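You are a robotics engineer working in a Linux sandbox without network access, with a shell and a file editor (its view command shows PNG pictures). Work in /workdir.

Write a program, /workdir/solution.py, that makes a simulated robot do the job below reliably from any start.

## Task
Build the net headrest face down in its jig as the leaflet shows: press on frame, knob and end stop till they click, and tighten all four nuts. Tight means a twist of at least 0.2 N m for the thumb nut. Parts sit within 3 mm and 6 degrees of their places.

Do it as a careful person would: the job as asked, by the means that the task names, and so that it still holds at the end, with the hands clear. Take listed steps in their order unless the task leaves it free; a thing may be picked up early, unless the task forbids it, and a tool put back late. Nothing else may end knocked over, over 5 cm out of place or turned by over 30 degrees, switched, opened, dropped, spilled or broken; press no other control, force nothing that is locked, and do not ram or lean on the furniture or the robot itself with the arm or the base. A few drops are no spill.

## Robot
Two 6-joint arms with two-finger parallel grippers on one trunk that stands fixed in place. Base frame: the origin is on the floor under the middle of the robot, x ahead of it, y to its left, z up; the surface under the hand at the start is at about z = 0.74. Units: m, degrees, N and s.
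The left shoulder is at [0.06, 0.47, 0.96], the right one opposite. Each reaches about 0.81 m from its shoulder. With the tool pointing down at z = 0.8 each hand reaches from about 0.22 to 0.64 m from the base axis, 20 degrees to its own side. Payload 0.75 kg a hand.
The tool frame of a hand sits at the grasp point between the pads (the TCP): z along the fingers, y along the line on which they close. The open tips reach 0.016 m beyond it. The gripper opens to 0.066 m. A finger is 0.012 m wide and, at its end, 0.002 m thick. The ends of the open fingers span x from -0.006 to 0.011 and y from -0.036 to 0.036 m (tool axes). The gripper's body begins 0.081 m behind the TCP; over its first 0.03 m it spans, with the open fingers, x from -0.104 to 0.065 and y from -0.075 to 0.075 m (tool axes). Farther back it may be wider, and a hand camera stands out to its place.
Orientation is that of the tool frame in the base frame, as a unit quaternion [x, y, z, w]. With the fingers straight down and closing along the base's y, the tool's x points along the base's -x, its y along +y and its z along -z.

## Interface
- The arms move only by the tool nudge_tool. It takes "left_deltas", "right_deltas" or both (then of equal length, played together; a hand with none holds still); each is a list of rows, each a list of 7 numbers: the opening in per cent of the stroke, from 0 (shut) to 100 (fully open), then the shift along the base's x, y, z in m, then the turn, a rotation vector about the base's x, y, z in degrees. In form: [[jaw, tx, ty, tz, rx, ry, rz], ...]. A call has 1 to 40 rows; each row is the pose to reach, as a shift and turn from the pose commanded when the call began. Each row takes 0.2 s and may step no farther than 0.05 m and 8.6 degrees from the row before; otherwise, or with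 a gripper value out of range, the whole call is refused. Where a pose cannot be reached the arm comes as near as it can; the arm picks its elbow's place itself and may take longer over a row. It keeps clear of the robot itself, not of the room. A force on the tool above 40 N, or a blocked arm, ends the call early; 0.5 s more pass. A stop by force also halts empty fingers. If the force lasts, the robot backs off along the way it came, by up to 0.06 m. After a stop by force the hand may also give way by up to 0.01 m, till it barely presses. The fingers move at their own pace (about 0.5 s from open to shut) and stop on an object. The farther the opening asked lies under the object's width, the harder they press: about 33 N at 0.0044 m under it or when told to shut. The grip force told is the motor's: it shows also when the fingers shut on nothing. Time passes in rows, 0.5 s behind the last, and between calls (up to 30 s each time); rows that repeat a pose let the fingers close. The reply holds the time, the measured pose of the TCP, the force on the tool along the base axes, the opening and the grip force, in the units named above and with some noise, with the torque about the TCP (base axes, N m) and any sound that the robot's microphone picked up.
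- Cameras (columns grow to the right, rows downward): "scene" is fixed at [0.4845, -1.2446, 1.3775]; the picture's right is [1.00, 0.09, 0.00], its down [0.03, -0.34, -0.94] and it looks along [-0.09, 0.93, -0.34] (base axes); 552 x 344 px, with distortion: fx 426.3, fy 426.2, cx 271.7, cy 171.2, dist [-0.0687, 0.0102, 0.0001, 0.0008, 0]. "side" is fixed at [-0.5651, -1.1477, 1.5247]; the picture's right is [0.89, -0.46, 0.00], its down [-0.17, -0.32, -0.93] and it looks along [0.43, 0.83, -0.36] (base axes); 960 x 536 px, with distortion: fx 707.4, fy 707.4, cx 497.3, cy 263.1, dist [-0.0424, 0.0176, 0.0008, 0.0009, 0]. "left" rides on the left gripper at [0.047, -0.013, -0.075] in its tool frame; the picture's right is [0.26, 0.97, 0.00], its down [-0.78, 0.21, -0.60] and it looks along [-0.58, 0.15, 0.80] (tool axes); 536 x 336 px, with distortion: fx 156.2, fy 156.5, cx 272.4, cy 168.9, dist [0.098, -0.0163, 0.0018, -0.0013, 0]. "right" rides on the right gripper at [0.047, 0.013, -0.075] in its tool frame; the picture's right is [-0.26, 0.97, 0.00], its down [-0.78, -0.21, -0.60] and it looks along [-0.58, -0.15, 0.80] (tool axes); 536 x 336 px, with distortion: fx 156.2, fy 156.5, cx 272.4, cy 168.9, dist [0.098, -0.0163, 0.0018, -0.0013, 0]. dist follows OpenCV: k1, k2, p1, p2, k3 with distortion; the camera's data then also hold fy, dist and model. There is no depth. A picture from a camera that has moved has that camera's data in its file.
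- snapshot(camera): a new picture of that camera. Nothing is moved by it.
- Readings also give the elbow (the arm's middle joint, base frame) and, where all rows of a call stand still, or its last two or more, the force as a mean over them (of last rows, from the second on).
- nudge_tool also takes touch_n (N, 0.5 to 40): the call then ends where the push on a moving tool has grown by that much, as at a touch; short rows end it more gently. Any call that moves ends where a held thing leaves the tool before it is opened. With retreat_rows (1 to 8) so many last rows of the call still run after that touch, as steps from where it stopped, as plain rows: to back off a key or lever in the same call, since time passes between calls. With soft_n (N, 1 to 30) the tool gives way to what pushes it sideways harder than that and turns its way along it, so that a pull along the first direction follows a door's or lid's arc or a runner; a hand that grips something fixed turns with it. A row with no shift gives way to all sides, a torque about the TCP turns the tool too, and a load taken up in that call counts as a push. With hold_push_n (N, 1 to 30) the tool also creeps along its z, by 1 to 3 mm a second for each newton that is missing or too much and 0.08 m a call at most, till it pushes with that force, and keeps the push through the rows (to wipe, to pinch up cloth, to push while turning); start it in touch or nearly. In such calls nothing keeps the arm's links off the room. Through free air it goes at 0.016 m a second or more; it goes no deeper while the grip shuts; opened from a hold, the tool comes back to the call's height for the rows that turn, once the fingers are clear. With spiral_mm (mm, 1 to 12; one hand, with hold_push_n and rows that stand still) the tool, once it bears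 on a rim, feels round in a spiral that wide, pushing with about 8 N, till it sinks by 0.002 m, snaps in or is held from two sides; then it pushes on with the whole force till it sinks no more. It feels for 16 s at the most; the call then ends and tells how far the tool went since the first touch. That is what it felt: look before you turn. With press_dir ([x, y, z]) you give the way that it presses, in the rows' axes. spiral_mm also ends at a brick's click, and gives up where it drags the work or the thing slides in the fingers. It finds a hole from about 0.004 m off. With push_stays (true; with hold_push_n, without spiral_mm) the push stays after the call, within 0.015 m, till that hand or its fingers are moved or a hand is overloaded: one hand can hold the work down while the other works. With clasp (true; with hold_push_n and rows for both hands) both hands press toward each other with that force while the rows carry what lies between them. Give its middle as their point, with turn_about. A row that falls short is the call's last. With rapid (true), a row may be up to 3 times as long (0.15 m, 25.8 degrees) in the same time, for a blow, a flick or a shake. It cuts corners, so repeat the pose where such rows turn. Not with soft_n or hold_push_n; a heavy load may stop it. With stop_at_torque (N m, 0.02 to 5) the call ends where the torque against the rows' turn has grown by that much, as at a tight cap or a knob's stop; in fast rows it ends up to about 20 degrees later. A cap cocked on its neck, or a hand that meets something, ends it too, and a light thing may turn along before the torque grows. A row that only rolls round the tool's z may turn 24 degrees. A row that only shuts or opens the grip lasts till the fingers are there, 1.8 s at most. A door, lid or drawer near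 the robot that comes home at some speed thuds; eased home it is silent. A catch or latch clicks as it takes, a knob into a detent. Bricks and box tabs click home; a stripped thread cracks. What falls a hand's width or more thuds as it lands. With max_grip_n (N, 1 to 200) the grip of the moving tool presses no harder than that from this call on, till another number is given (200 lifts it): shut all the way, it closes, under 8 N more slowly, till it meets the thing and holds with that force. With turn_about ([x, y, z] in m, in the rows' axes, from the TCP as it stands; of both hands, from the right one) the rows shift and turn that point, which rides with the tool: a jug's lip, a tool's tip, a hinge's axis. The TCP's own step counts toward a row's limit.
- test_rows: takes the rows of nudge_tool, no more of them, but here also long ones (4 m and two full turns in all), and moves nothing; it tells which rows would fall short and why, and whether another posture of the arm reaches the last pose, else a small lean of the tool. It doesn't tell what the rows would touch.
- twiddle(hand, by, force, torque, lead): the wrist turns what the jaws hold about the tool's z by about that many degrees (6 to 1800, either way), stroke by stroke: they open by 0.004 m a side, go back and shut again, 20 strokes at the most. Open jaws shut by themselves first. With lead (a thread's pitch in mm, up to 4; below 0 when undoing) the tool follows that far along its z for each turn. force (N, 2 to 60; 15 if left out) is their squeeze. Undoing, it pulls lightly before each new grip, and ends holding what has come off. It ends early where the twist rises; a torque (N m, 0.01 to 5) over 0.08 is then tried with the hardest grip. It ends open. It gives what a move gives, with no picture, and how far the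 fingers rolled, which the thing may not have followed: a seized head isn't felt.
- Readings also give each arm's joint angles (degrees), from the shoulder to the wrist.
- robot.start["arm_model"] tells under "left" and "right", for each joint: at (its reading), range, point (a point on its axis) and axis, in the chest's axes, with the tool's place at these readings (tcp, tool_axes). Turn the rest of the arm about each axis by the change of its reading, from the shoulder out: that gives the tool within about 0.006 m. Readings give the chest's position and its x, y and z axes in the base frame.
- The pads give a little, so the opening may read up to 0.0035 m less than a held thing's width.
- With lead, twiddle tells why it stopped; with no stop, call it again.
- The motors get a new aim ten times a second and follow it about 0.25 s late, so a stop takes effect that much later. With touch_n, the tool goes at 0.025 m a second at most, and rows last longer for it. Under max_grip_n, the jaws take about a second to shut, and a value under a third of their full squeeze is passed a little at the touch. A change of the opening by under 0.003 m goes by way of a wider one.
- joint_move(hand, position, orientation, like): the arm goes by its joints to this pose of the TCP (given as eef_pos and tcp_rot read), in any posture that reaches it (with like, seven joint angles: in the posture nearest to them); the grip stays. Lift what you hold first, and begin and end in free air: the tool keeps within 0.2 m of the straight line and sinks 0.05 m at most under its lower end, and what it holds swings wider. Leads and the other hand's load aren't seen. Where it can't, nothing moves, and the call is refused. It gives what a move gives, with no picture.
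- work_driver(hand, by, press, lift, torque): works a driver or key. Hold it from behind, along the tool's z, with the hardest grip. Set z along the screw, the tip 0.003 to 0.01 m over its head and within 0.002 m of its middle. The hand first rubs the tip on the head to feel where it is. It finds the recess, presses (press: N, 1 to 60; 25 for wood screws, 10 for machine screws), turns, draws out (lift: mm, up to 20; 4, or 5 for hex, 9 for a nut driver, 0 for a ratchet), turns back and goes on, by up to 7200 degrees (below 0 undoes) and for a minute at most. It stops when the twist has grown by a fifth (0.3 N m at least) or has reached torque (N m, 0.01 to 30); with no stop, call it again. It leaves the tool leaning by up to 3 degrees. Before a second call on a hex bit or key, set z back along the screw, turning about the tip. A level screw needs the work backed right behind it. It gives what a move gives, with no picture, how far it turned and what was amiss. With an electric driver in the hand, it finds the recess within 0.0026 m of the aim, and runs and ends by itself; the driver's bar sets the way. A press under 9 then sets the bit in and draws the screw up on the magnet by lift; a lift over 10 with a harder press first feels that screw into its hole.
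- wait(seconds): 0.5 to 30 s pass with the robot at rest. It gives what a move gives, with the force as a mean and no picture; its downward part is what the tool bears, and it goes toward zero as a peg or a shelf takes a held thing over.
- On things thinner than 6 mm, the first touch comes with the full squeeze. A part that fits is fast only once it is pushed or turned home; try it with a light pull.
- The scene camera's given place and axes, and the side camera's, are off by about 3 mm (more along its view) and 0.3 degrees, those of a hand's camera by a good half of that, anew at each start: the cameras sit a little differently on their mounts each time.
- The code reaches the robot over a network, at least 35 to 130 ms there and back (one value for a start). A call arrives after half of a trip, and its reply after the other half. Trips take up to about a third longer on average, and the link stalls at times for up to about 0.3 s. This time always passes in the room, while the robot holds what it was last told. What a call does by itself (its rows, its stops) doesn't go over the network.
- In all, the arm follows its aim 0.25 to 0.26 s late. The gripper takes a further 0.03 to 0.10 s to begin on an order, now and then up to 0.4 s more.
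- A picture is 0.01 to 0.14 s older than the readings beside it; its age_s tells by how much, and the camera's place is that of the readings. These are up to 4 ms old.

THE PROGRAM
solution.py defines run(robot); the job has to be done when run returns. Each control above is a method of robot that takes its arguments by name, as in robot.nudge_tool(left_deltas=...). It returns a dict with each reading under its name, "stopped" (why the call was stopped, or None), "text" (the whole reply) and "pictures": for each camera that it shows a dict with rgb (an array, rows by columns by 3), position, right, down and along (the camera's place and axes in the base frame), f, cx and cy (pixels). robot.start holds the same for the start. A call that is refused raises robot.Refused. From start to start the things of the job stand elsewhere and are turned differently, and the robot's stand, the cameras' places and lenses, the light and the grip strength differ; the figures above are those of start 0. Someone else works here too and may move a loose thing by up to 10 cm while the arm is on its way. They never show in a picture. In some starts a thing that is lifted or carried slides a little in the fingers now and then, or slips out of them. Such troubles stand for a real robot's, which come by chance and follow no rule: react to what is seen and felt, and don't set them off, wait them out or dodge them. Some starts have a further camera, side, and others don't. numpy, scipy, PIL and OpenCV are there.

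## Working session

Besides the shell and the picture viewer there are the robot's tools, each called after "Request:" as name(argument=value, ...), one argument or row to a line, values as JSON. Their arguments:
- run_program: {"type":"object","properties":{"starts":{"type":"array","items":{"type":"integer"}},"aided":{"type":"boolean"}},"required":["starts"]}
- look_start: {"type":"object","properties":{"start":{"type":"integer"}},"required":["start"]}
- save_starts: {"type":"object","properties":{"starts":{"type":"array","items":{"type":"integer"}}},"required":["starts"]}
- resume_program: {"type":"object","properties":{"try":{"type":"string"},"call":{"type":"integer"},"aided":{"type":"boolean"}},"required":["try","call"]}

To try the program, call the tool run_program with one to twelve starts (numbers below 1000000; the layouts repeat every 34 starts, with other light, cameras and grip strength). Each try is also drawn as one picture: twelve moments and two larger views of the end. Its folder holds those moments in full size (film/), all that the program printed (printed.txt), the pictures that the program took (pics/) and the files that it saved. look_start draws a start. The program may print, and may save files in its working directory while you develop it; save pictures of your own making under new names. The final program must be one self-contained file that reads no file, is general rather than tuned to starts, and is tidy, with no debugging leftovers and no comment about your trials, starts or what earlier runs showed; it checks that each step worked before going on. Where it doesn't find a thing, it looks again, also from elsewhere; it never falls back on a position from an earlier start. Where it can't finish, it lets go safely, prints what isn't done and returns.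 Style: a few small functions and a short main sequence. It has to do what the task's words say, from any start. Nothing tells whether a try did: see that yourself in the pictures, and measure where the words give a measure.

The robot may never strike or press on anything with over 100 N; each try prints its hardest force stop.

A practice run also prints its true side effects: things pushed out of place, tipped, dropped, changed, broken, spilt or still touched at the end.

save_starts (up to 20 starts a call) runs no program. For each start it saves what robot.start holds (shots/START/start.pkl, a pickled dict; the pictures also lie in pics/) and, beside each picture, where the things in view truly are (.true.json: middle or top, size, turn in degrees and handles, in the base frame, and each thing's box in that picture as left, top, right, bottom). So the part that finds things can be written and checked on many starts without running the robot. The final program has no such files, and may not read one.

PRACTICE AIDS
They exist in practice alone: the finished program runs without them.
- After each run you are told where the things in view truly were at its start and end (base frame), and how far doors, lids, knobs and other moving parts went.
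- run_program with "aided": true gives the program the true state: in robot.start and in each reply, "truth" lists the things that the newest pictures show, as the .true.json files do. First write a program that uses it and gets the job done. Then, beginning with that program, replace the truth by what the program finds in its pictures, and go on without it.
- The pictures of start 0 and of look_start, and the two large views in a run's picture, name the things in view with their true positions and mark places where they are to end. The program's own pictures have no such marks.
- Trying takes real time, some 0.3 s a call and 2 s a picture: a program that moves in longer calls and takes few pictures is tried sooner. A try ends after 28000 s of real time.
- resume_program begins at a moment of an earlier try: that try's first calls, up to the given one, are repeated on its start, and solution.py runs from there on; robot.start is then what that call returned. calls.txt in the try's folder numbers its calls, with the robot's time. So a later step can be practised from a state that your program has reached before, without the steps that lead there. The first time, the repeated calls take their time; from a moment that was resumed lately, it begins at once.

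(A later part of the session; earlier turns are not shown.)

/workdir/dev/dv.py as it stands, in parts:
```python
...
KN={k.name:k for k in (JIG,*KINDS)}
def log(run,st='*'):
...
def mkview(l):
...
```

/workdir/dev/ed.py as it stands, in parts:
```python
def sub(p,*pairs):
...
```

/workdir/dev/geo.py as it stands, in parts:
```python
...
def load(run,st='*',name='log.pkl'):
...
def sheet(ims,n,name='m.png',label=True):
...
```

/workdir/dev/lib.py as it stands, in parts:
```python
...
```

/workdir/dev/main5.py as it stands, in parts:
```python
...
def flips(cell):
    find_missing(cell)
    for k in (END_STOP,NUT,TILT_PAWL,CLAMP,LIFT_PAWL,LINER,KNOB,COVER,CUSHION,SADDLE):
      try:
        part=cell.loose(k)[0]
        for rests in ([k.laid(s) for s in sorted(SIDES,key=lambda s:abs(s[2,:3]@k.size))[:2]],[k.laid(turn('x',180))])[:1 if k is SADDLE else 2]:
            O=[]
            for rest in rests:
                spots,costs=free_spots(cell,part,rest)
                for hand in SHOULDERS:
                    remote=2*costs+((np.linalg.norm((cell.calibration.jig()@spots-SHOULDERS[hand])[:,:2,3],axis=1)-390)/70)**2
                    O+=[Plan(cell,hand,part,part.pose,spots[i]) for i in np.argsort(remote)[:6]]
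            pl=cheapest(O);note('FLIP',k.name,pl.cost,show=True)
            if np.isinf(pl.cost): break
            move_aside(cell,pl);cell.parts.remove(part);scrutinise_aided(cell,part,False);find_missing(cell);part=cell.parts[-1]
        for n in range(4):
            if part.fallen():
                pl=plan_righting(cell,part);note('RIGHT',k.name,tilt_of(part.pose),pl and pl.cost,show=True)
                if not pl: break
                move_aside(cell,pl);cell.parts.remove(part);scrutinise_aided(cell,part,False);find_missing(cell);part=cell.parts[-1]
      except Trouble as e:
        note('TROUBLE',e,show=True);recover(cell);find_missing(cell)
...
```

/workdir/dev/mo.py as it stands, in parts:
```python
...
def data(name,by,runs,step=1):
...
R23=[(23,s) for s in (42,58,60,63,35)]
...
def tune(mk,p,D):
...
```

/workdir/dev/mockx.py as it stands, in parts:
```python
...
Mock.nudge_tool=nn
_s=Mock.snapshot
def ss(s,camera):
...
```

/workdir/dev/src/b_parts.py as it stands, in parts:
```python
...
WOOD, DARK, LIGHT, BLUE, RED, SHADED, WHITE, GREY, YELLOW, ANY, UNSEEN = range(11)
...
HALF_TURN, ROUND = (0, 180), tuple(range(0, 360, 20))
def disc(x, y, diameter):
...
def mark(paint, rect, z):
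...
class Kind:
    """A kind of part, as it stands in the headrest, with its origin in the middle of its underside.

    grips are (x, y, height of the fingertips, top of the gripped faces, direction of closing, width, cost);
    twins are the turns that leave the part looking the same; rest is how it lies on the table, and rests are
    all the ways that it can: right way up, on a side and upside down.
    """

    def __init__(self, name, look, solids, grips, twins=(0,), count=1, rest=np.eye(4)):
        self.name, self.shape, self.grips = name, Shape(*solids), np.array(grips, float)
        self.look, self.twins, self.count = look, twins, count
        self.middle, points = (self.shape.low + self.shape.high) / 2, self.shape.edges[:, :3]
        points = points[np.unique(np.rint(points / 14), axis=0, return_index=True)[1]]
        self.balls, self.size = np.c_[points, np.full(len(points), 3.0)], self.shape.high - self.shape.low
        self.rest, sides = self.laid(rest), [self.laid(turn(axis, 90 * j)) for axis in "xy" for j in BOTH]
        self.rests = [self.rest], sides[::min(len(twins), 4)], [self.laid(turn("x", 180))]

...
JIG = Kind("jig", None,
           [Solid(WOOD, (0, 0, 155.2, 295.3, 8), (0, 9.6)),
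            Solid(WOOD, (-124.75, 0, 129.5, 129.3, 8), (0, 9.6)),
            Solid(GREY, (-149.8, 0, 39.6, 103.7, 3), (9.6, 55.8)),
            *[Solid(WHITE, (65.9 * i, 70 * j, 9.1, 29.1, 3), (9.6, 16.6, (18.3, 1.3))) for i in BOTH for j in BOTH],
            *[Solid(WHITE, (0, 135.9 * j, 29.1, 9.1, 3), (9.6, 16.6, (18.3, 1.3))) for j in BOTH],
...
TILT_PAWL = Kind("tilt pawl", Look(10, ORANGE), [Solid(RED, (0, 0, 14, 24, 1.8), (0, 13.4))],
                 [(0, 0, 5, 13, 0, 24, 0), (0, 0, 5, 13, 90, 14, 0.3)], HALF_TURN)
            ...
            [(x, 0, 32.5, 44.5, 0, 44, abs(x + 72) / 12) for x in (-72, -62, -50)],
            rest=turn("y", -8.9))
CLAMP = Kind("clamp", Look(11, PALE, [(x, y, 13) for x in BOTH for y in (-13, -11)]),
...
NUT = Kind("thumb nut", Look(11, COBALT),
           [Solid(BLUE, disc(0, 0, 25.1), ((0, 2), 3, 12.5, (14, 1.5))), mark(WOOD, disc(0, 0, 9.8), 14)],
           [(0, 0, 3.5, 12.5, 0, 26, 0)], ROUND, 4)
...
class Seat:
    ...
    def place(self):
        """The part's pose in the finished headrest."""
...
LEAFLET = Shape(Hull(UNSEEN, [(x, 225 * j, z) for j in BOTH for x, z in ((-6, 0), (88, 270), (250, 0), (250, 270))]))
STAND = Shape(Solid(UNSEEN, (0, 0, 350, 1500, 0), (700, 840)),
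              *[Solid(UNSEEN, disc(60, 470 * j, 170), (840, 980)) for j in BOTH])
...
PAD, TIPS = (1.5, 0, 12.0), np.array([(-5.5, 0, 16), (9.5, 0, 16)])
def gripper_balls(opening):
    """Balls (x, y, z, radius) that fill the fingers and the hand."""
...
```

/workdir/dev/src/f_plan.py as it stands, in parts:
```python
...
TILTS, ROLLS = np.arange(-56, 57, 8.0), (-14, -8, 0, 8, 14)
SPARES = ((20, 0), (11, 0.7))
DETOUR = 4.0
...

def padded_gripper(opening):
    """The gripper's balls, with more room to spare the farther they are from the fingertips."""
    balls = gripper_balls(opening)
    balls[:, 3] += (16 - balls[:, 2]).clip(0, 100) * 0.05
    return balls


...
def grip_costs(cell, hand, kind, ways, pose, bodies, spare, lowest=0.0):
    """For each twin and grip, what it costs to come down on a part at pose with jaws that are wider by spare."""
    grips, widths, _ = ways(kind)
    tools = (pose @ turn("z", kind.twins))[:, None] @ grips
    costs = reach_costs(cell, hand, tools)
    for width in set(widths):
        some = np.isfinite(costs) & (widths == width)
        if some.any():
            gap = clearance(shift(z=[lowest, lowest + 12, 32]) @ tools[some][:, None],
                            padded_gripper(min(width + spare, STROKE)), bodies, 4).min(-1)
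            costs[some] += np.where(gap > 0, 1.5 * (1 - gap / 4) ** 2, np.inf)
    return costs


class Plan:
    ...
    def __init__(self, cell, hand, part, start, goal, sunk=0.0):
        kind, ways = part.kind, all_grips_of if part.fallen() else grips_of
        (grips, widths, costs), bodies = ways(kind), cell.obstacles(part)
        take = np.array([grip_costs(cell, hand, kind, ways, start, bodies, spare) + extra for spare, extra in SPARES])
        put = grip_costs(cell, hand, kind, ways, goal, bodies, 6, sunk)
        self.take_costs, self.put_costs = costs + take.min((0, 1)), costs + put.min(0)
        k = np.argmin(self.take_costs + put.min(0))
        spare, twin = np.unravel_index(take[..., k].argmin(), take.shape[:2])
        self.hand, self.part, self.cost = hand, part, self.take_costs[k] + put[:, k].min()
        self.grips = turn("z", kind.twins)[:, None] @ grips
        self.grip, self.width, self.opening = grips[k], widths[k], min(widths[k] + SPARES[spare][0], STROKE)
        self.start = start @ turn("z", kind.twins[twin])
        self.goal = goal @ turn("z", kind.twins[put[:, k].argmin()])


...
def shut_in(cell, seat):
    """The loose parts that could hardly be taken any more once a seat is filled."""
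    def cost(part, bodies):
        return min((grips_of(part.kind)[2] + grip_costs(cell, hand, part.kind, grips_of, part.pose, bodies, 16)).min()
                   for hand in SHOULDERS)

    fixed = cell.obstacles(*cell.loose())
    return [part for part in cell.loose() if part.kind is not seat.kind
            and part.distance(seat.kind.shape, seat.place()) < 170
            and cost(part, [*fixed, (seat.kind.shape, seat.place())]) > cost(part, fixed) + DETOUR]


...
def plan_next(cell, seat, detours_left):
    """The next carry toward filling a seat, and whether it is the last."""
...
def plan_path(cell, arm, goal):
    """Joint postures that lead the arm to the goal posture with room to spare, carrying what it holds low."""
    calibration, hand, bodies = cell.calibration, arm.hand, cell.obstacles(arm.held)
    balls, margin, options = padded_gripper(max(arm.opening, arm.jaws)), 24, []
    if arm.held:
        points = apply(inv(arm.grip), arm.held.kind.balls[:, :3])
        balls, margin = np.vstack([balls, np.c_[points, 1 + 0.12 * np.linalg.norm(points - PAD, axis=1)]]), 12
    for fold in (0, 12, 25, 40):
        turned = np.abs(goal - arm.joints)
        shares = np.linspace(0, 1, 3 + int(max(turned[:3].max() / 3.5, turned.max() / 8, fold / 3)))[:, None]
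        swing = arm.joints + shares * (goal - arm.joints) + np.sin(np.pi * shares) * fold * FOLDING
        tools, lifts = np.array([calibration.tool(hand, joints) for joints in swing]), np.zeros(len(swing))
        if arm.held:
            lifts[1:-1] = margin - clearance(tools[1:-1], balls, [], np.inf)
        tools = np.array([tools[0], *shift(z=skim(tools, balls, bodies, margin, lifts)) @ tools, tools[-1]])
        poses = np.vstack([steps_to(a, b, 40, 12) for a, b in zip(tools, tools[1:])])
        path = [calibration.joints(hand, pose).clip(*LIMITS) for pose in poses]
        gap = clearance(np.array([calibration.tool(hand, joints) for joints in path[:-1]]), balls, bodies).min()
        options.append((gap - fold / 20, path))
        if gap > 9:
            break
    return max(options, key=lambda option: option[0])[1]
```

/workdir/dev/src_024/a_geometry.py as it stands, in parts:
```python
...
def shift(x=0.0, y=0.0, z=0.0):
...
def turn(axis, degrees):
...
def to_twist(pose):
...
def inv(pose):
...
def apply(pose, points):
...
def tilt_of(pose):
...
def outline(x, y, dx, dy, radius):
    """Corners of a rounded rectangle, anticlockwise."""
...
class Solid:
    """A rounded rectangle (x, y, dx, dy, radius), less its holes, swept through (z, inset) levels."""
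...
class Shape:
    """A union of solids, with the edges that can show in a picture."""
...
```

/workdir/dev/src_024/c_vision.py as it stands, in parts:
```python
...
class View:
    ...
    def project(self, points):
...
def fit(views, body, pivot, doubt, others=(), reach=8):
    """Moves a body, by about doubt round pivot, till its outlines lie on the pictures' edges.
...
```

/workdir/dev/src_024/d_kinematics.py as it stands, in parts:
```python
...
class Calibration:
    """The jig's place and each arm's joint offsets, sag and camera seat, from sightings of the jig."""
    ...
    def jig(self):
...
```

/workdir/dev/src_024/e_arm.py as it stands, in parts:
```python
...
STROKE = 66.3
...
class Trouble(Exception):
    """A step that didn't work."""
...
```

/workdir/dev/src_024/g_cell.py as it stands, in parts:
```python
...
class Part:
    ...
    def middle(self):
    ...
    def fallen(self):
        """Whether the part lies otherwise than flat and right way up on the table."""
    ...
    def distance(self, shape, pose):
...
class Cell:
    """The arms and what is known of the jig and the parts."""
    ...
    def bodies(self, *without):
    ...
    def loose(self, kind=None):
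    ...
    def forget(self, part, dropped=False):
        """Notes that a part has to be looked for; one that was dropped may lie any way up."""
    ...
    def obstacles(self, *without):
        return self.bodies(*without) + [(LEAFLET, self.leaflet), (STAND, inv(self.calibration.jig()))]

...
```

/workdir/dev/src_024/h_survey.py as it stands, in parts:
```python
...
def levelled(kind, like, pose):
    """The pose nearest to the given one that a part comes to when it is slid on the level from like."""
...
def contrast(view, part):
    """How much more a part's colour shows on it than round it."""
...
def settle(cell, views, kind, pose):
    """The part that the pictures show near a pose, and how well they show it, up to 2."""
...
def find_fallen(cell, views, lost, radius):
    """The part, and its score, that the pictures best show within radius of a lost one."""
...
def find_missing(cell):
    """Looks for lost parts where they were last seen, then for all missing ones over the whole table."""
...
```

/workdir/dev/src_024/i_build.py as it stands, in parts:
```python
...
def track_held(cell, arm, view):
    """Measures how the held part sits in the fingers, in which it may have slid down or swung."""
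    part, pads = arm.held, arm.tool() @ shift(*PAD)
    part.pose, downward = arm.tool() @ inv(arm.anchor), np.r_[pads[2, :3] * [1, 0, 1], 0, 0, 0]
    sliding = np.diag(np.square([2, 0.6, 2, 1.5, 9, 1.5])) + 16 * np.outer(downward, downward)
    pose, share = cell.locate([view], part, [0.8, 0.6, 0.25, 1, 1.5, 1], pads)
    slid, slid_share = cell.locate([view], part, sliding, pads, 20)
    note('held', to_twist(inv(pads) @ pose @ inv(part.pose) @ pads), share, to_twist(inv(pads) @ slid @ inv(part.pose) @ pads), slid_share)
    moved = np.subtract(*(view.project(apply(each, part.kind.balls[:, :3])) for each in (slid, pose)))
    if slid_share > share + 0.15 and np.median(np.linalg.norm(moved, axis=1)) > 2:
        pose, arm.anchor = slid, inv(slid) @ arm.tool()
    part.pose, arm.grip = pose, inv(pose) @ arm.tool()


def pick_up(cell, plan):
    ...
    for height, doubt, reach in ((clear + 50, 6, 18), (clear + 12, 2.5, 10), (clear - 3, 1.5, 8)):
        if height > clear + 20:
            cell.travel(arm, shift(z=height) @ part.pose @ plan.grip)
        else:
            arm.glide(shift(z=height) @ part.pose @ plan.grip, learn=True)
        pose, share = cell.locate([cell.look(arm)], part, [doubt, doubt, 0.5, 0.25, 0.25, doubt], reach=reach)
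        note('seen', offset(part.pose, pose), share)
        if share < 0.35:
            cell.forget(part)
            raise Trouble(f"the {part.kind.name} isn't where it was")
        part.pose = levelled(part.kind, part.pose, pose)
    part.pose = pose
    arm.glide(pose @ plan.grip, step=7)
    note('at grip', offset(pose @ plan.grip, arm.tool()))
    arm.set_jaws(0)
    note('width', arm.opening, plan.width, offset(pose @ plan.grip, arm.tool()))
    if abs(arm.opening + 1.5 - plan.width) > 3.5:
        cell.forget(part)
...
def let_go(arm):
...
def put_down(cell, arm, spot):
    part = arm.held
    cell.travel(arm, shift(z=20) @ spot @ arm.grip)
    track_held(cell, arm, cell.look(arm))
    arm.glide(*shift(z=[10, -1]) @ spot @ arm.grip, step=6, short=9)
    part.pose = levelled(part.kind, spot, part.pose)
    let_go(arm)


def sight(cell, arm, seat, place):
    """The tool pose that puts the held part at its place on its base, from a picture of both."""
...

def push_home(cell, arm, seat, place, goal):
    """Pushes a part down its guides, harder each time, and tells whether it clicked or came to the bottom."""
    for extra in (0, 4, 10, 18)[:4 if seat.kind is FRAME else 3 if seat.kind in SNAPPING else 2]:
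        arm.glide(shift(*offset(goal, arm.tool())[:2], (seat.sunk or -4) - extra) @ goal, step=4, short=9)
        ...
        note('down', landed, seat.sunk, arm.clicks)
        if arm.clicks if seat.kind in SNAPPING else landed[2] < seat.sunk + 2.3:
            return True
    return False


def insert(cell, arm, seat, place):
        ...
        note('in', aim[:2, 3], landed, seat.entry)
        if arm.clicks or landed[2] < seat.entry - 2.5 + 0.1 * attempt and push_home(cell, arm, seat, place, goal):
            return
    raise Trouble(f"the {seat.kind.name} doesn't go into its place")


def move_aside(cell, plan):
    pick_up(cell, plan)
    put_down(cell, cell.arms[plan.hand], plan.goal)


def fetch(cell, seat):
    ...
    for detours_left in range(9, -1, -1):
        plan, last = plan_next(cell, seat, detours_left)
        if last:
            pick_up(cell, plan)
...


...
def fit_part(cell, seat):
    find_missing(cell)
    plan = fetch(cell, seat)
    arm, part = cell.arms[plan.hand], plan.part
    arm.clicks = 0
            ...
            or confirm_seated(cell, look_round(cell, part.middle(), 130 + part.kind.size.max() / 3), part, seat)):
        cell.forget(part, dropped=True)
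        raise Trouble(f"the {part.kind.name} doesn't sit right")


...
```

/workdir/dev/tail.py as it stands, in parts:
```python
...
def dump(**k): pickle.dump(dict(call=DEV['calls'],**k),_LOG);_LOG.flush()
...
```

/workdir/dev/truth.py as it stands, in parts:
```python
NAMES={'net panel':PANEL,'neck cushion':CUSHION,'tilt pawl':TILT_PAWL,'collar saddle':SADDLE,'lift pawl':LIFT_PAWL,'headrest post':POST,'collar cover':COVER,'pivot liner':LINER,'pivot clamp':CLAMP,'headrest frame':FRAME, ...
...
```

```bash
cd /workdir/dev; cat > q.py <<'E'
from mo import *
R=[(24,s) for s in (37,39,44,45)]+R23[:4]
D=data('tilt pawl',['track_held'],R);print(len(D))
ims=[]
for v,f,s in D[::max(1,len(D)//10)][:10]:
    p=f['move']@f['bodies'][0][1];px=v.project(apply(p,TILT_PAWL.balls[:,:3]));c=px.mean(0);k=3.6
    ims.append(cv2.warpAffine(v.rgb.astype('u1'),np.array([[k,0,130-k*c[0]],[0,k,130-k*c[1]]]),(260,260),flags=cv2.INTER_CUBIC))
sheet(ims,5)
E
grep -n "def sheet" -A6 geo.py | cut -c1-200; python q.py
```

```text
29:def sheet(ims,n,name='m.png',label=True):
30-    ims=[np.ascontiguousarray(i).copy() for i in ims]
31-    H=max(i.shape[0] for i in ims);W=max(i.shape[1] for i in ims)
32-    ims=[cv2.copyMakeBorder(i,0,H-i.shape[0],0,W-i.shape[1],0) for i in ims]
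33-    if label is not False:
34-        for k,i in enumerate(ims): cv2.putText(i,str(k) if label is True else str(label[k]),(3,16),0,0.55,(255,0,255),1)
35-    while len(ims)%n: ims.append(ims[0]*0)
57
```

View /workdir/dev/m.png

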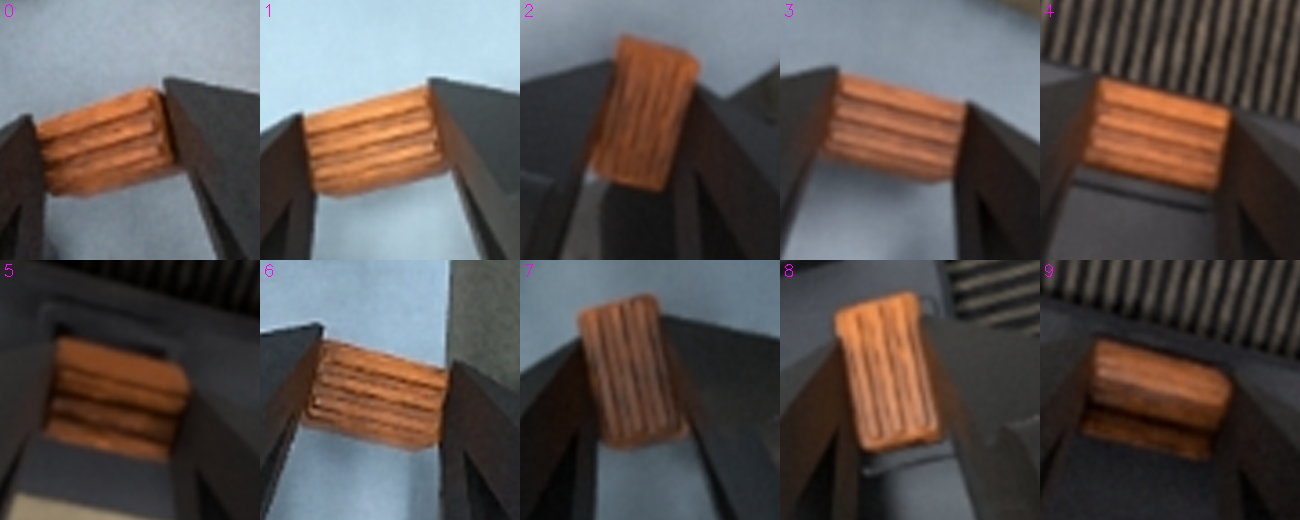

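```bash
cd /workdir/dev; cat > q.py <<'E'
from dv import *
R=[(24,s) for s in (37,39,44,45)]+[(23,s) for s in (42,58,60,63,35,36)]
for r,s in R:
    L=log(r,s);V={l['call']:l for l in L if l['kind']=='view'};F=[f for f in L if f['kind']=='fit' and f['by'][-2]=='track_held'];last=None
    for a,b in zip(F[::2],F[1::2]):
        k=KN[a['bodies'][0][0]];v=mkview(V[a['pic']]);v.pose=a['pose'];P=[f['move']@f['bodies'][0][1] for f in (a,b)]
        mv=np.median(np.linalg.norm(np.subtract(*(v.project(apply(p,k.balls[:,:3])) for p in P)),axis=1))
        if b['share']>a['share']+.11 and mv>2:
            print(r,s,a['pic'],k.name,a['by'][-3],'%.2f %.2f mv %.1f'%(a['share'],b['share'],mv),'con %.2f %.2f'%tuple(contrast(v,Part(k,p)) for p in P),'dz %.1f rot %.0f'%((b['move']@b['pivot']-b['pivot'])[2,3],to_twist(inv(b['pivot'])@b['move']@b['pivot'])[4]),[t['tilt'] for t in [l for l in L if l['kind']=='snapshot' and l['call']==a['pic']][0]['r'].get('truth',[]) if NAMES.get(t['name']) is k and abs(t['centre'][2]*1e3-740-apply(P[0],k.middle)[2])<12],'%.0f %.0f'%tuple(map(tilt_of,P)))
E
python q.py
```

```text
24 37 529 thumb nut pick_up 0.12 0.56 mv 15.3 con -0.35 0.35 dz -17.3 rot -2 [] 3 1
24 39 225 cushion pick_up 0.80 0.92 mv 4.2 con 0.76 0.74 dz 3.5 rot -0 [0] 4 0
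24 39 229 cushion sight 0.74 0.94 mv 5.3 con 0.93 0.92 dz 4.4 rot 0 [4] 2 4
24 39 294 frame pick_up 0.36 0.58 mv 5.4 con 0.62 0.63 dz -5.9 rot 0 [19] 19 19
24 39 852 thumb nut put_down 0.36 0.54 mv 3.8 con 0.22 0.10 dz 0.1 rot 20 [90] 89 110
24 44 287 tilt pawl sight 0.46 0.72 mv 2.9 con 1.00 0.96 dz 4.6 rot -8 [1] 1 8
24 44 291 tilt pawl put_down 0.54 0.66 mv 2.7 con 0.88 0.89 dz -1.9 rot 11 [8] 1 11
24 44 840 thumb nut put_down 0.39 0.51 mv 3.8 con 0.13 0.07 dz -1.1 rot 21 [91] 91 111
24 44 1079 thumb nut put_down 0.39 0.52 mv 3.4 con 0.15 0.07 dz -1.0 rot 20 [92] 92 110
24 44 1214 knob sight 0.48 0.70 mv 2.3 con 0.17 0.20 dz -5.4 rot -5 [29] 0 5
24 44 1230 knob sight 0.21 0.33 mv 2.8 con -0.30 -0.26 dz -5.6 rot 2 [] 1 3
24 44 1250 knob sight 0.21 0.37 mv 4.8 con -0.36 -0.34 dz -5.0 rot -7 [] 1 8
24 44 1280 knob sight 0.24 0.40 mv 2.9 con -0.27 -0.25 dz -9.7 rot -4 [] 1 4
24 45 182 cushion sight 0.80 0.92 mv 2.1 con 0.96 0.95 dz 2.1 rot -0 [1] 1 0
24 45 184 cushion sight 0.82 0.94 mv 2.2 con 0.96 0.95 dz 2.1 rot -0 [2] 0 1
24 45 187 cushion sight 0.82 0.94 mv 2.0 con 0.96 0.95 dz 2.2 rot -0 [1] 1 1
24 45 296 tilt pawl sight 0.59 0.72 mv 2.4 con 0.83 0.61 dz -2.0 rot -10 [1] 3 9
24 45 298 tilt pawl sight 0.59 0.74 mv 2.4 con 0.90 0.64 dz -2.1 rot -11 [2] 0 13
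23 42 96 net panel sight 0.62 0.90 mv 7.6 con 0.88 0.91 dz -5.5 rot 0 [2] 3 1
23 42 108 net panel sight 0.53 0.82 mv 4.2 con 0.65 0.93 dz -0.6 rot 3 [2] 2 1
23 42 123 net panel sight 0.45 0.84 mv 5.2 con 0.93 0.93 dz -0.0 rot 4 [2] 2 2
23 42 215 tilt pawl sight 0.58 0.74 mv 4.0 con 0.99 0.46 dz -2.7 rot -1 [1] 2 2
23 58 120 cushion sight 0.73 0.91 mv 7.6 con 0.79 0.86 dz -0.7 rot 1 [1] 1 1
23 58 137 clamp pick_up 0.44 0.62 mv 3.2 con 0.95 0.89 dz -7.7 rot -4 [0] 1 4
23 60 94 net panel sight 0.82 0.94 mv 5.6 con 0.84 0.83 dz -2.4 rot -0 [1] 0 1
23 60 96 net panel sight 0.80 0.91 mv 5.4 con 0.93 0.94 dz -2.4 rot -0 [1] 0 1
23 60 151 clamp put_down 0.38 0.63 mv 2.0 con 0.92 0.94 dz -4.8 rot 2 [2] 2 1
23 63 423 clamp sight 0.49 0.82 mv 2.1 con 0.82 0.84 dz -3.5 rot -7 [2] 1 5
23 63 439 clamp put_down 0.52 0.68 mv 2.5 con 0.48 0.43 dz -3.3 rot 2 [1] 0 2
23 63 454 clamp sight 0.67 0.85 mv 3.0 con 0.54 0.54 dz -0.8 rot -5 [2] 2 3
```

```bash
cd /workdir/dev; cat > e1.py <<'E'
from ed import *
sub('src/f_plan.py',("np.linalg.norm(points - PAD, axis=1)]]), 12","np.linalg.norm(points - PAD, axis=1)]]), 14"),
("SPARES = ((20, 0), (11, 0.7))","SPARES = ((20, 0), (11, 0.7), (6, 15))"),
('''def padded_gripper(opening):
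    """The gripper's balls, with more room to spare the farther they are from the fingertips."""
    balls = gripper_balls(opening)
    balls[:, 3] += (16 - balls[:, 2]).clip(0, 100) * 0.05''','''def padded_gripper(opening, padding=5.0):
    """The gripper's balls, with more room to spare the farther they are from the fingertips."""
    balls = gripper_balls(opening)
    balls[:, 3] += padding * (16 - balls[:, 2]).clip(0, 100) / 100'''),
("padded_gripper(min(width + spare, STROKE)), bodies, 4)","padded_gripper(min(width + spare, STROKE), 5 * (spare > SPARES[-1][0])), bodies, 4)"),
("""        take = np.array([grip_costs(cell, hand, kind, ways, start, bodies, spare) + extra for spare, extra in SPARES])
        put = grip_costs(cell, hand, kind, ways, goal, bodies, 6, sunk)""",
"""        take = np.array([grip_costs(cell, hand, kind, ways, start, bodies, spare) + extra
                         for spare, extra in SPARES[:2 + part.fallen()]])
        put = grip_costs(cell, hand, kind, ways, goal, bodies, 6.5, sunk)"""),
('''    fixed = cell.obstacles(*cell.loose())
    return [part for part in cell.loose() if part.kind is not seat.kind
            and part.distance(seat.kind.shape, seat.place()) < 170
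            and cost(part, [*fixed, (seat.kind.shape, seat.place())]) > cost(part, fixed) + DETOUR]''',
'''    fixed, added = cell.obstacles(*cell.loose()), (seat.kind.room, seat.place())
    return [part for part in cell.loose() if part.kind is not seat.kind and part.distance(*added) < 170
            and (part.distance(*added) < 8 or cost(part, [*fixed, added]) > cost(part, fixed) + DETOUR)]'''))
sub('src/b_parts.py',("twins=(0,), count=1, rest=np.eye(4)):","twins=(0,), count=1, rest=np.eye(4), beneath=()):"),
("        self.look, self.twins, self.count = look, twins, count\n","        self.look, self.twins, self.count, self.room = look, twins, count, Shape(*solids, *beneath)\n"),
("    all the ways that it can: right way up, on a side and upside down.\n","    all the ways that it can: right way up, on a side and upside down. The hands keep out of what is beneath it.\n"),
('rest=turn("y", -8.9))','rest=turn("y", -8.9), beneath=[Solid(UNSEEN, (-95.5, 0, 195, 44, 5), (-46, 30))])'))
sub('src/g_cell.py',("""        return self.bodies(*without) + [(LEAFLET, self.leaflet), (STAND, inv(self.calibration.jig()))]""",
"""        parts = [(part.kind.room, part.pose) for part in (self.jig, *self.parts) if part not in without]
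        return parts + [(LEAFLET, self.leaflet), (STAND, inv(self.calibration.jig()))]"""))
sub('src/i_build.py',("""    if slid_share > share + 0.15 and np.median(np.linalg.norm(moved, axis=1)) > 2:
""","""    gain = slid_share - share + (contrast(view, Part(part.kind, slid)) - contrast(view, Part(part.kind, pose))) / 2
    risen = max((slid @ inv(pose) @ pads - pads)[2, 3], 0)
    if slid_share > 0.45 and gain > 0.15 + 0.04 * risen and np.median(np.linalg.norm(moved, axis=1)) > 2:
"""),
("def push_home(cell, arm, seat, place, goal):","def push_home(cell, arm, seat, place, goal, slack):"),
("landed[2] < seat.sunk + 2.3:","landed[2] < seat.sunk + slack:"),
("""        if arm.clicks or landed[2] < seat.entry - 2.5 + 0.1 * attempt and push_home(cell, arm, seat, place, goal):
""","""        entered = landed[2] < seat.entry - 2.5 + 0.1 * attempt
        if arm.clicks or entered and push_home(cell, arm, seat, place, goal, min(2.7 + attempt / 4, 4)):
"""),
("""            cell.forget(part)
            raise Trouble(f"the {part.kind.name} isn't""","""            cell.forget(part, part.fallen())
            raise Trouble(f"the {part.kind.name} isn't"""),
("""        cell.forget(part)
        raise Trouble(f"the fingers""","""        cell.forget(part, dropped=True)
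        raise Trouble(f"the fingers"""),
("""    part.pose = levelled(part.kind, spot, part.pose)
    let_go(arm)
""","""    part.pose = levelled(part.kind, spot, part.pose)
    let_go(arm)
    if part.fallen():
        cell.forget(part, dropped=True)
"""),
("""        plan, last = plan_next(cell, seat, detours_left)
""","""        find_missing(cell)
        plan, last = plan_next(cell, seat, detours_left)
"""),
("""        move_aside(cell, plan)


def confirm""","""        move_aside(cell, plan)
    raise Trouble(f"no hand gets a grip on the {seat.kind.name}")


def confirm"""),
("""    find_missing(cell)
    plan = fetch""","""    plan = fetch"""))
E
python e1.py; ./mk.sh main5.py "TIGHT=1;AIDED=0;MODES={}"; (python mock.py 1 > a.txt 2>&1 & python mock.py 3 > b.txt 2>&1; wait); cat a.txt b.txt | cut -c1-200
cat > fc.py <<'E'
from dv import *
import os
def cases(runs=((24,39),(24,44),(24,45))):
    C=[]
    for r,s in runs:
        L=log(r,s);V={l['call']:l for l in L if l['kind']=='view'}
        for c in L:
            if c['kind']=='case':
                for k in ('far','near'): c[k]=[dict(V[n],pose=p) for n,p in c[k]]
                c['id']=f"{s}/{c['call']}";C.append(c)
    return C
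def setup(c):
    cell=Cell.__new__(Cell);cell.jig=Part(JIG,np.eye(4));cell.leaflet=c['leaflet'];cell.calibration=Calibration();cell.calibration.values=c['values'];cell.parts=[];cell.dropped=[]
    for n,p,s in c['parts']: q=Part(KN[n],p);q.seat=s or None;cell.parts.append(q)
    return cell,KN[c['name']],[mkview(l) for l in c['far']],[mkview(l) for l in c['near']]
def err(k,a,b): return min(np.linalg.norm(apply(a@turn('z',t),k.balls[:,:3])-apply(b,k.balls[:,:3]),axis=1).max() for t in (range(0,360,3) if k.twins==ROUND else k.twins))
if not os.path.exists('cases.pkl'): pickle.dump(cases(),open('cases.pkl','wb'))
C=pickle.load(open('cases.pkl','rb'))
def crop(v,k,pose,n=200,draw=None):
    px=v.project(apply(pose,k.balls[:,:3]));c=(px.max(0)+px.min(0))/2;z=n/(np.ptp(px,axis=0).max()*1.3+14)
    im=cv2.warpAffine((255*(v.rgb/255)**0.8).astype('u1'),np.array([[z,0,n/2-z*c[0]],[0,z,n/2-z*c[1]]]),(n,n),flags=cv2.INTER_CUBIC)
    if draw is not None:
        for u in ((v.project(v.outline(k.shape,draw)[:,:3])-c)*z+n/2).round().astype(int): cv2.circle(im,tuple(map(int,u)),0,(255,255,0),-1)
    return im
if __name__=='__main__':
    for i,c in enumerate(C): print(i,c['id'],c['name'],len(c['far']),apply(c['pose'],KN[c['name']].middle).round(),c['t']['tilt'],'%.0f'%tilt_of(c['pose']),'from',apply(c['lost'],KN[c['name']].middle).round())
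E
python fc.py
```

```text
788 1828s ALL DONE
mock 1 done at 1828 s, cpu 65
824 1729s ALL DONE
mock 3 done at 1729 s, cpu 70
0 39/107 net panel 3 [ 2. -3. 29.] 0 1 from [  3.  -4. 166.]
1 39/148 net panel 3 [-18. 307.  11.] 0 0 from [ 16. 212.  89.]
2 39/200 cushion 3 [   2. -222.   17.] 4 3 from [  -1. -221.  114.]
3 39/283 frame 3 [ 23. 118.  57.] 20 20 from [ 23.  92. 124.]
4 39/375 liner 3 [-106.  -41.   18.] 0 1 from [-93. -39. 100.]
5 39/467 saddle 3 [  61. -221.   31.] 0 0 from [  88. -184.  176.]
6 39/520 lift pawl 3 [-227. -123.    7.] 180 180 from [-162.  -64.  159.]
7 39/664 clamp 3 [-157.  -80.    5.] 0 5 from [-77. -45. 159.]
8 39/771 cover 3 [-128.  -10.  111.] 37 38 from [-147.   -3.  154.]
9 39/839 thumb nut 3 [-113. -153.    7.] 180 180 from [ -44. -146.  101.]
10 39/942 thumb nut 3 [-159.  145.   13.] 90 89 from [-144.  147.  115.]
11 44/124 cushion 3 [  3. -55.  33.] 6 6 from [ -4. -38. 122.]
12 44/196 frame 3 [ 42. 170.  46.] 16 16 from [-38. 181. 163.]
13 44/376 liner 3 [-88.  19.  17.] 0 0 from [-64.  24.  98.]
14 44/452 saddle 3 [-105. -142.   28.] 94 94 from [-102.  -89.  135.]
15 44/521 lift pawl 3 [-159. -120.    6.] 0 1 from [-153. -108.  170.]
16 44/595 post 3 [ -14. -275.   13.] 9 9 from [ -24. -255.  171.]
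17 44/680 clamp 3 [-118.  -70.   13.] 21 24 from [-56. -60. 127.]
18 44/776 cover 3 [-191. -284.    6.] 0 1 from [-169. -157.  166.]
19 44/828 thumb nut 3 [-248. -124.    7.] 180 180 from [-62. -63. 156.]
20 44/1067 thumb nut 3 [ -92. -238.    6.] 180 179 from [-133.   17.  158.]
21 44/1151 end stop 3 [ -85. -220.    8.] 0 2 from [ -96. -186.  159.]
22 45/135 cushion 3 [ 20. -18.  22.] 180 178 from [-24. -12. 133.]
23 45/229 frame 3 [14. 56. 60.] 5 6 from [  8.  26. 160.]
24 45/346 liner 3 [-93. -97.   8.] 0 1 from [-66. -85. 123.]
25 45/413 liner 3 [-14. 203.   8.] 0 2 from [-14. 181. 137.]
26 45/475 saddle 3 [-118. -134.   31.] 0 0 from [-93. -74. 145.]
27 45/549 lift pawl 3 [-96.   6.  16.] 0 2 from [-151.    2.  158.]
```

```bash
cd /workdir/dev; cat > ft.py <<'E'
from fc import *
def one(i):
    c=C[i];cell,k,far,near=setup(c);t=time.time();lost=Part(k,c['lost'])
    p,s=find_fallen(cell,far,lost,160);t1=time.time()-t;d=np.linalg.norm(p.middle()-apply(c['pose'],k.middle))
    q=p if d<25 else Part(k,shift(8,-8,4)@levelled(k,k.rest,c['pose']))
    q,s2=find_fallen(cell,near,q,30);t2=time.time()-t-t1;e=err(k,q.pose,c['pose'])
    return f"{i:2} {k.name:10} t{c['t']['tilt']:3} far {s:.2f}/{settle(cell,far,k,c['pose'])[1]:.2f} d{d:3.0f} e{err(k,p.pose,c['pose']):3.0f} | near {s2:.2f}/{settle(cell,near,k,c['pose'])[1]:.2f} e{e:3.0f} t{tilt_of(q.pose):3.0f} {t1:.0f}+{t2:.0f}s {'FAR'*(d>25)} {'NEAR'*(e>5)}"
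if __name__=='__main__':
    import multiprocessing as mp
    I=eval(sys.argv[1]) if len(sys.argv)>1 else range(len(C))
    with mp.Pool(2) as P:
        for o in P.imap(one,I): print(o,flush=True)
E
sed -i "s/{'FAR'\*(d>25)} {'NEAR'\*(e>5)}/{'FAR'*int(d>25)} {'NEAR'*int(e>5)}/" ft.py; export OMP_NUM_THREADS=1 OPENBLAS_NUM_THREADS=1; time python ft.py
cat > q.py <<'E'
from fc import *
ims=[];lab=[]
for i in (6,7,8,9,10,14,17,19,20,22):
    cell,k,far,near=setup(C[i]);ims+=[crop(v,k,C[i]['pose'],190) for v in near];lab+=[i]*3
sheet(ims,6,label=lab)
E
python q.py
```

```text
 0 net panel  t  0 far 0.43/1.72 d 76 e328 | near 1.87/1.72 e121 t179 7+8s FAR NEAR
 1 net panel  t  0 far 1.47/1.47 d  1 e  2 | near 1.24/1.24 e  0 t  0 7+8s  
 2 cushion    t  4 far 1.63/1.63 d  1 e  2 | near 1.72/1.73 e  1 t  4 7+6s  
 3 frame      t 20 far 0.37/1.28 d112 e118 | near 1.27/1.27 e  0 t 20 10+11s FAR 
 4 liner      t  0 far 1.59/1.60 d  1 e  1 | near 1.49/1.49 e  0 t  2 7+7s  
 5 saddle     t  0 far 1.64/1.63 d  1 e  1 | near 1.60/1.58 e  0 t  0 6+5s  
 6 lift pawl  t180 far 1.77/1.77 d  1 e  1 | near 1.59/1.58 e 28 t  1 5+5s  NEAR
 7 clamp      t  0 far 0.52/1.20 d175 e203 | near 1.12/1.12 e  1 t  7 7+7s FAR 
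 8 cover      t 37 far 0.44/0.93 d 60 e128 | near 1.16/1.16 e  0 t 38 10+9s FAR 
 9 thumb nut  t180 far 1.54/1.52 d  0 e  1 | near 1.42/1.39 e  1 t174 8+4s  
10 thumb nut  t 90 far 1.41/1.41 d  1 e  1 | near 1.41/1.40 e  0 t 88 8+5s  
11 cushion    t  6 far 1.81/1.81 d  1 e  1 | near 1.77/1.77 e  0 t  6 8+7s  
12 frame      t 16 far 0.75/1.30 d 65 e300 | near 0.71/1.28 e 37 t  1 10+10s FAR NEAR
13 liner      t  0 far 1.76/1.77 d  0 e  1 | near 1.78/1.78 e  0 t  1 11+8s  
14 saddle     t 94 far 0.59/1.47 d 56 e108 | near 0.61/1.40 e110 t 91 12+11s FAR NEAR
15 lift pawl  t  0 far 1.76/1.76 d  0 e  0 | near 1.75/1.75 e  0 t  2 9+9s  
16 post       t  9 far 1.53/1.53 d  1 e  2 | near 1.62/1.62 e  0 t  9 9+8s  
17 clamp      t 21 far 1.08/1.07 d  2 e  5 | near 1.52/1.52 e  2 t 27 11+8s  
18 cover      t  0 far 1.30/1.30 d  0 e  3 | near 1.65/1.65 e  0 t  1 3+3s  
19 thumb nut  t180 far 0.10/1.30 d231 e240 | near 1.37/1.36 e  0 t179 7+3s FAR 
20 thumb nut  t180 far 1.52/1.00 d236 e237 | near 1.40/1.42 e  0 t179 9+4s FAR 
21 end stop   t  0 far 1.67/1.67 d  1 e  1 | near 1.72/1.71 e  0 t  2 12+3s  
22 cushion    t180 far 1.73/1.69 d  4 e 34 | near 1.82/1.78 e 34 t  2 10+10s  NEAR
23 frame      t  5 far 0.54/1.25 d 89 e358 | near 0.79/1.27 e 33 t 22 14+13s FAR NEAR
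24 liner      t  0 far 1.45/1.46 d  1 e  1 | near 1.67/1.66 e  0 t  2 10+9s  
25 liner      t  0 far 1.50/1.51 d  2 e  3 | near 1.60/1.60 e  0 t  2 6+4s  
26 saddle     t  0 far 1.36/1.36 d  1 e  1 | near 1.35/1.35 e  0 t  0 10+9s  
27 lift pawl  t  0 far 1.40/1.40 d  1 e  2 | near 1.50/1.50 e  0 t  2 10+10s  
real	3m51.611s
user	7m16.532s
sys	0m3.643s
```

View /workdir/dev/m.png

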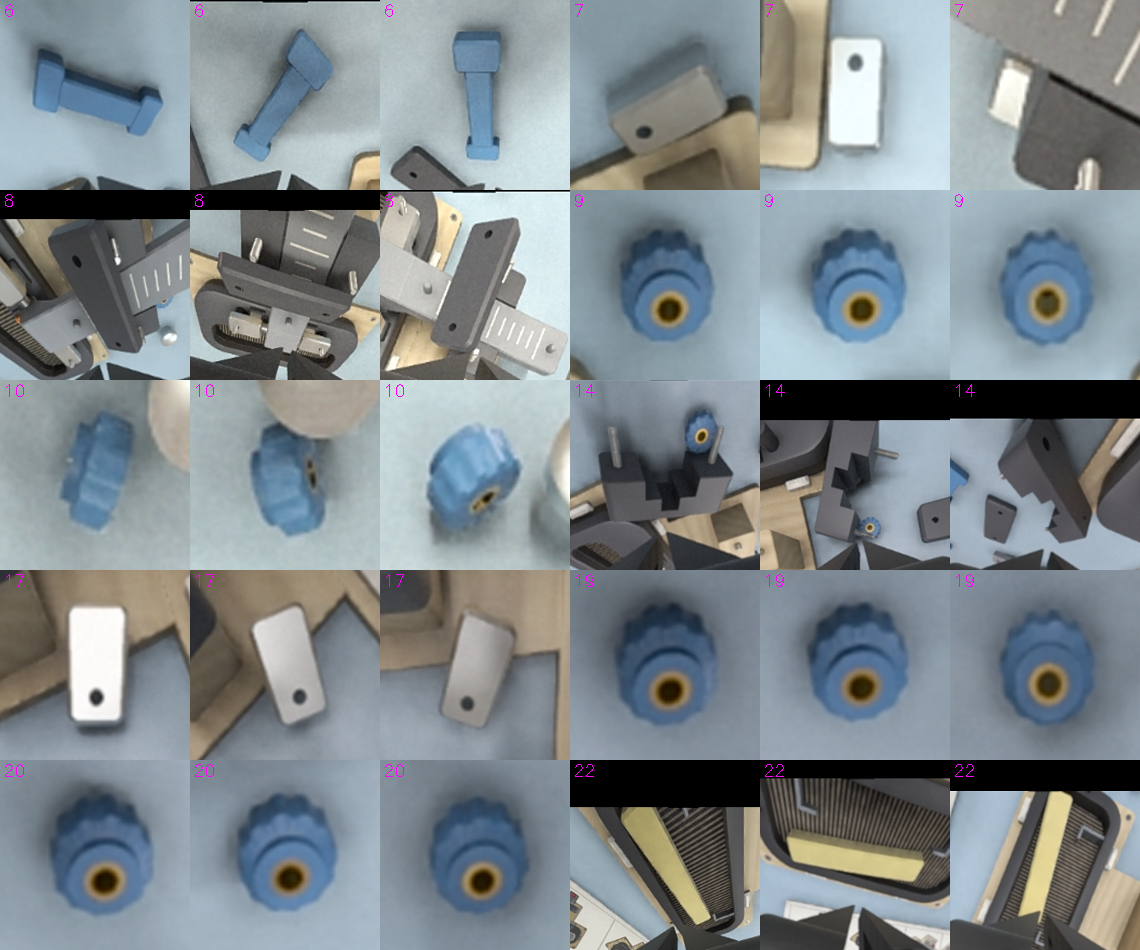

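```bash
cd /workdir/dev; cat > q.py <<'E'
from fc import *
ims=[];lab=[]
for i in (6,15,22,11):
    cell,k,far,near=setup(C[i]);ims+=[crop(v,k,C[i]['pose'],330) for v in near[:2]];lab+=[i]*2
sheet(ims,4,label=lab)
import mo
D=[]
for i in (9,10,19,20):
    cell,k,far,near=setup(C[i]);D.append((near,C[i]['pose']))
U=mo.data('thumb nut',['pick_up'],[(24,37),(23,60),(23,63)],3)
D+=[([v],levelled(NUT,NUT.rest,f['move']@f['bodies'][0][1])) for v,f,s in U[:12]]
def score(shape,D): return np.array(sum([[fit(V,(shape,p),shift(*apply(p,NUT.middle)),[1.5,1.5,.5,1,1,3],(),5)[1]]*len(V) for V,p in D],[]))
mo.score=score
print(score(NUT.shape,D).mean())
mo.tune(lambda c,h,d,e,b,e2:[Solid(BLUE,disc(0,0,c),(0,h)),Solid(BLUE, disc(0, 0, d), ((h, e2), h+e2, 14-e, (14, e))), mark(WOOD, disc(0, 0, b), 14),Solid(WOOD,disc(0,0,b),(-.05,),frame=turn('x',180))],[18,4,25,1.5,9.8,1],D)
E
python q.py
```

```text
0.698153051543296
[18.   4.  25.   1.5  9.8  1. ] 0.6281962237514169
[18.   3.2 25.4  0.7 10.6  1.8] 0.6807862127387736 [0.32 0.58 0.58 0.58 0.6  0.61]
```

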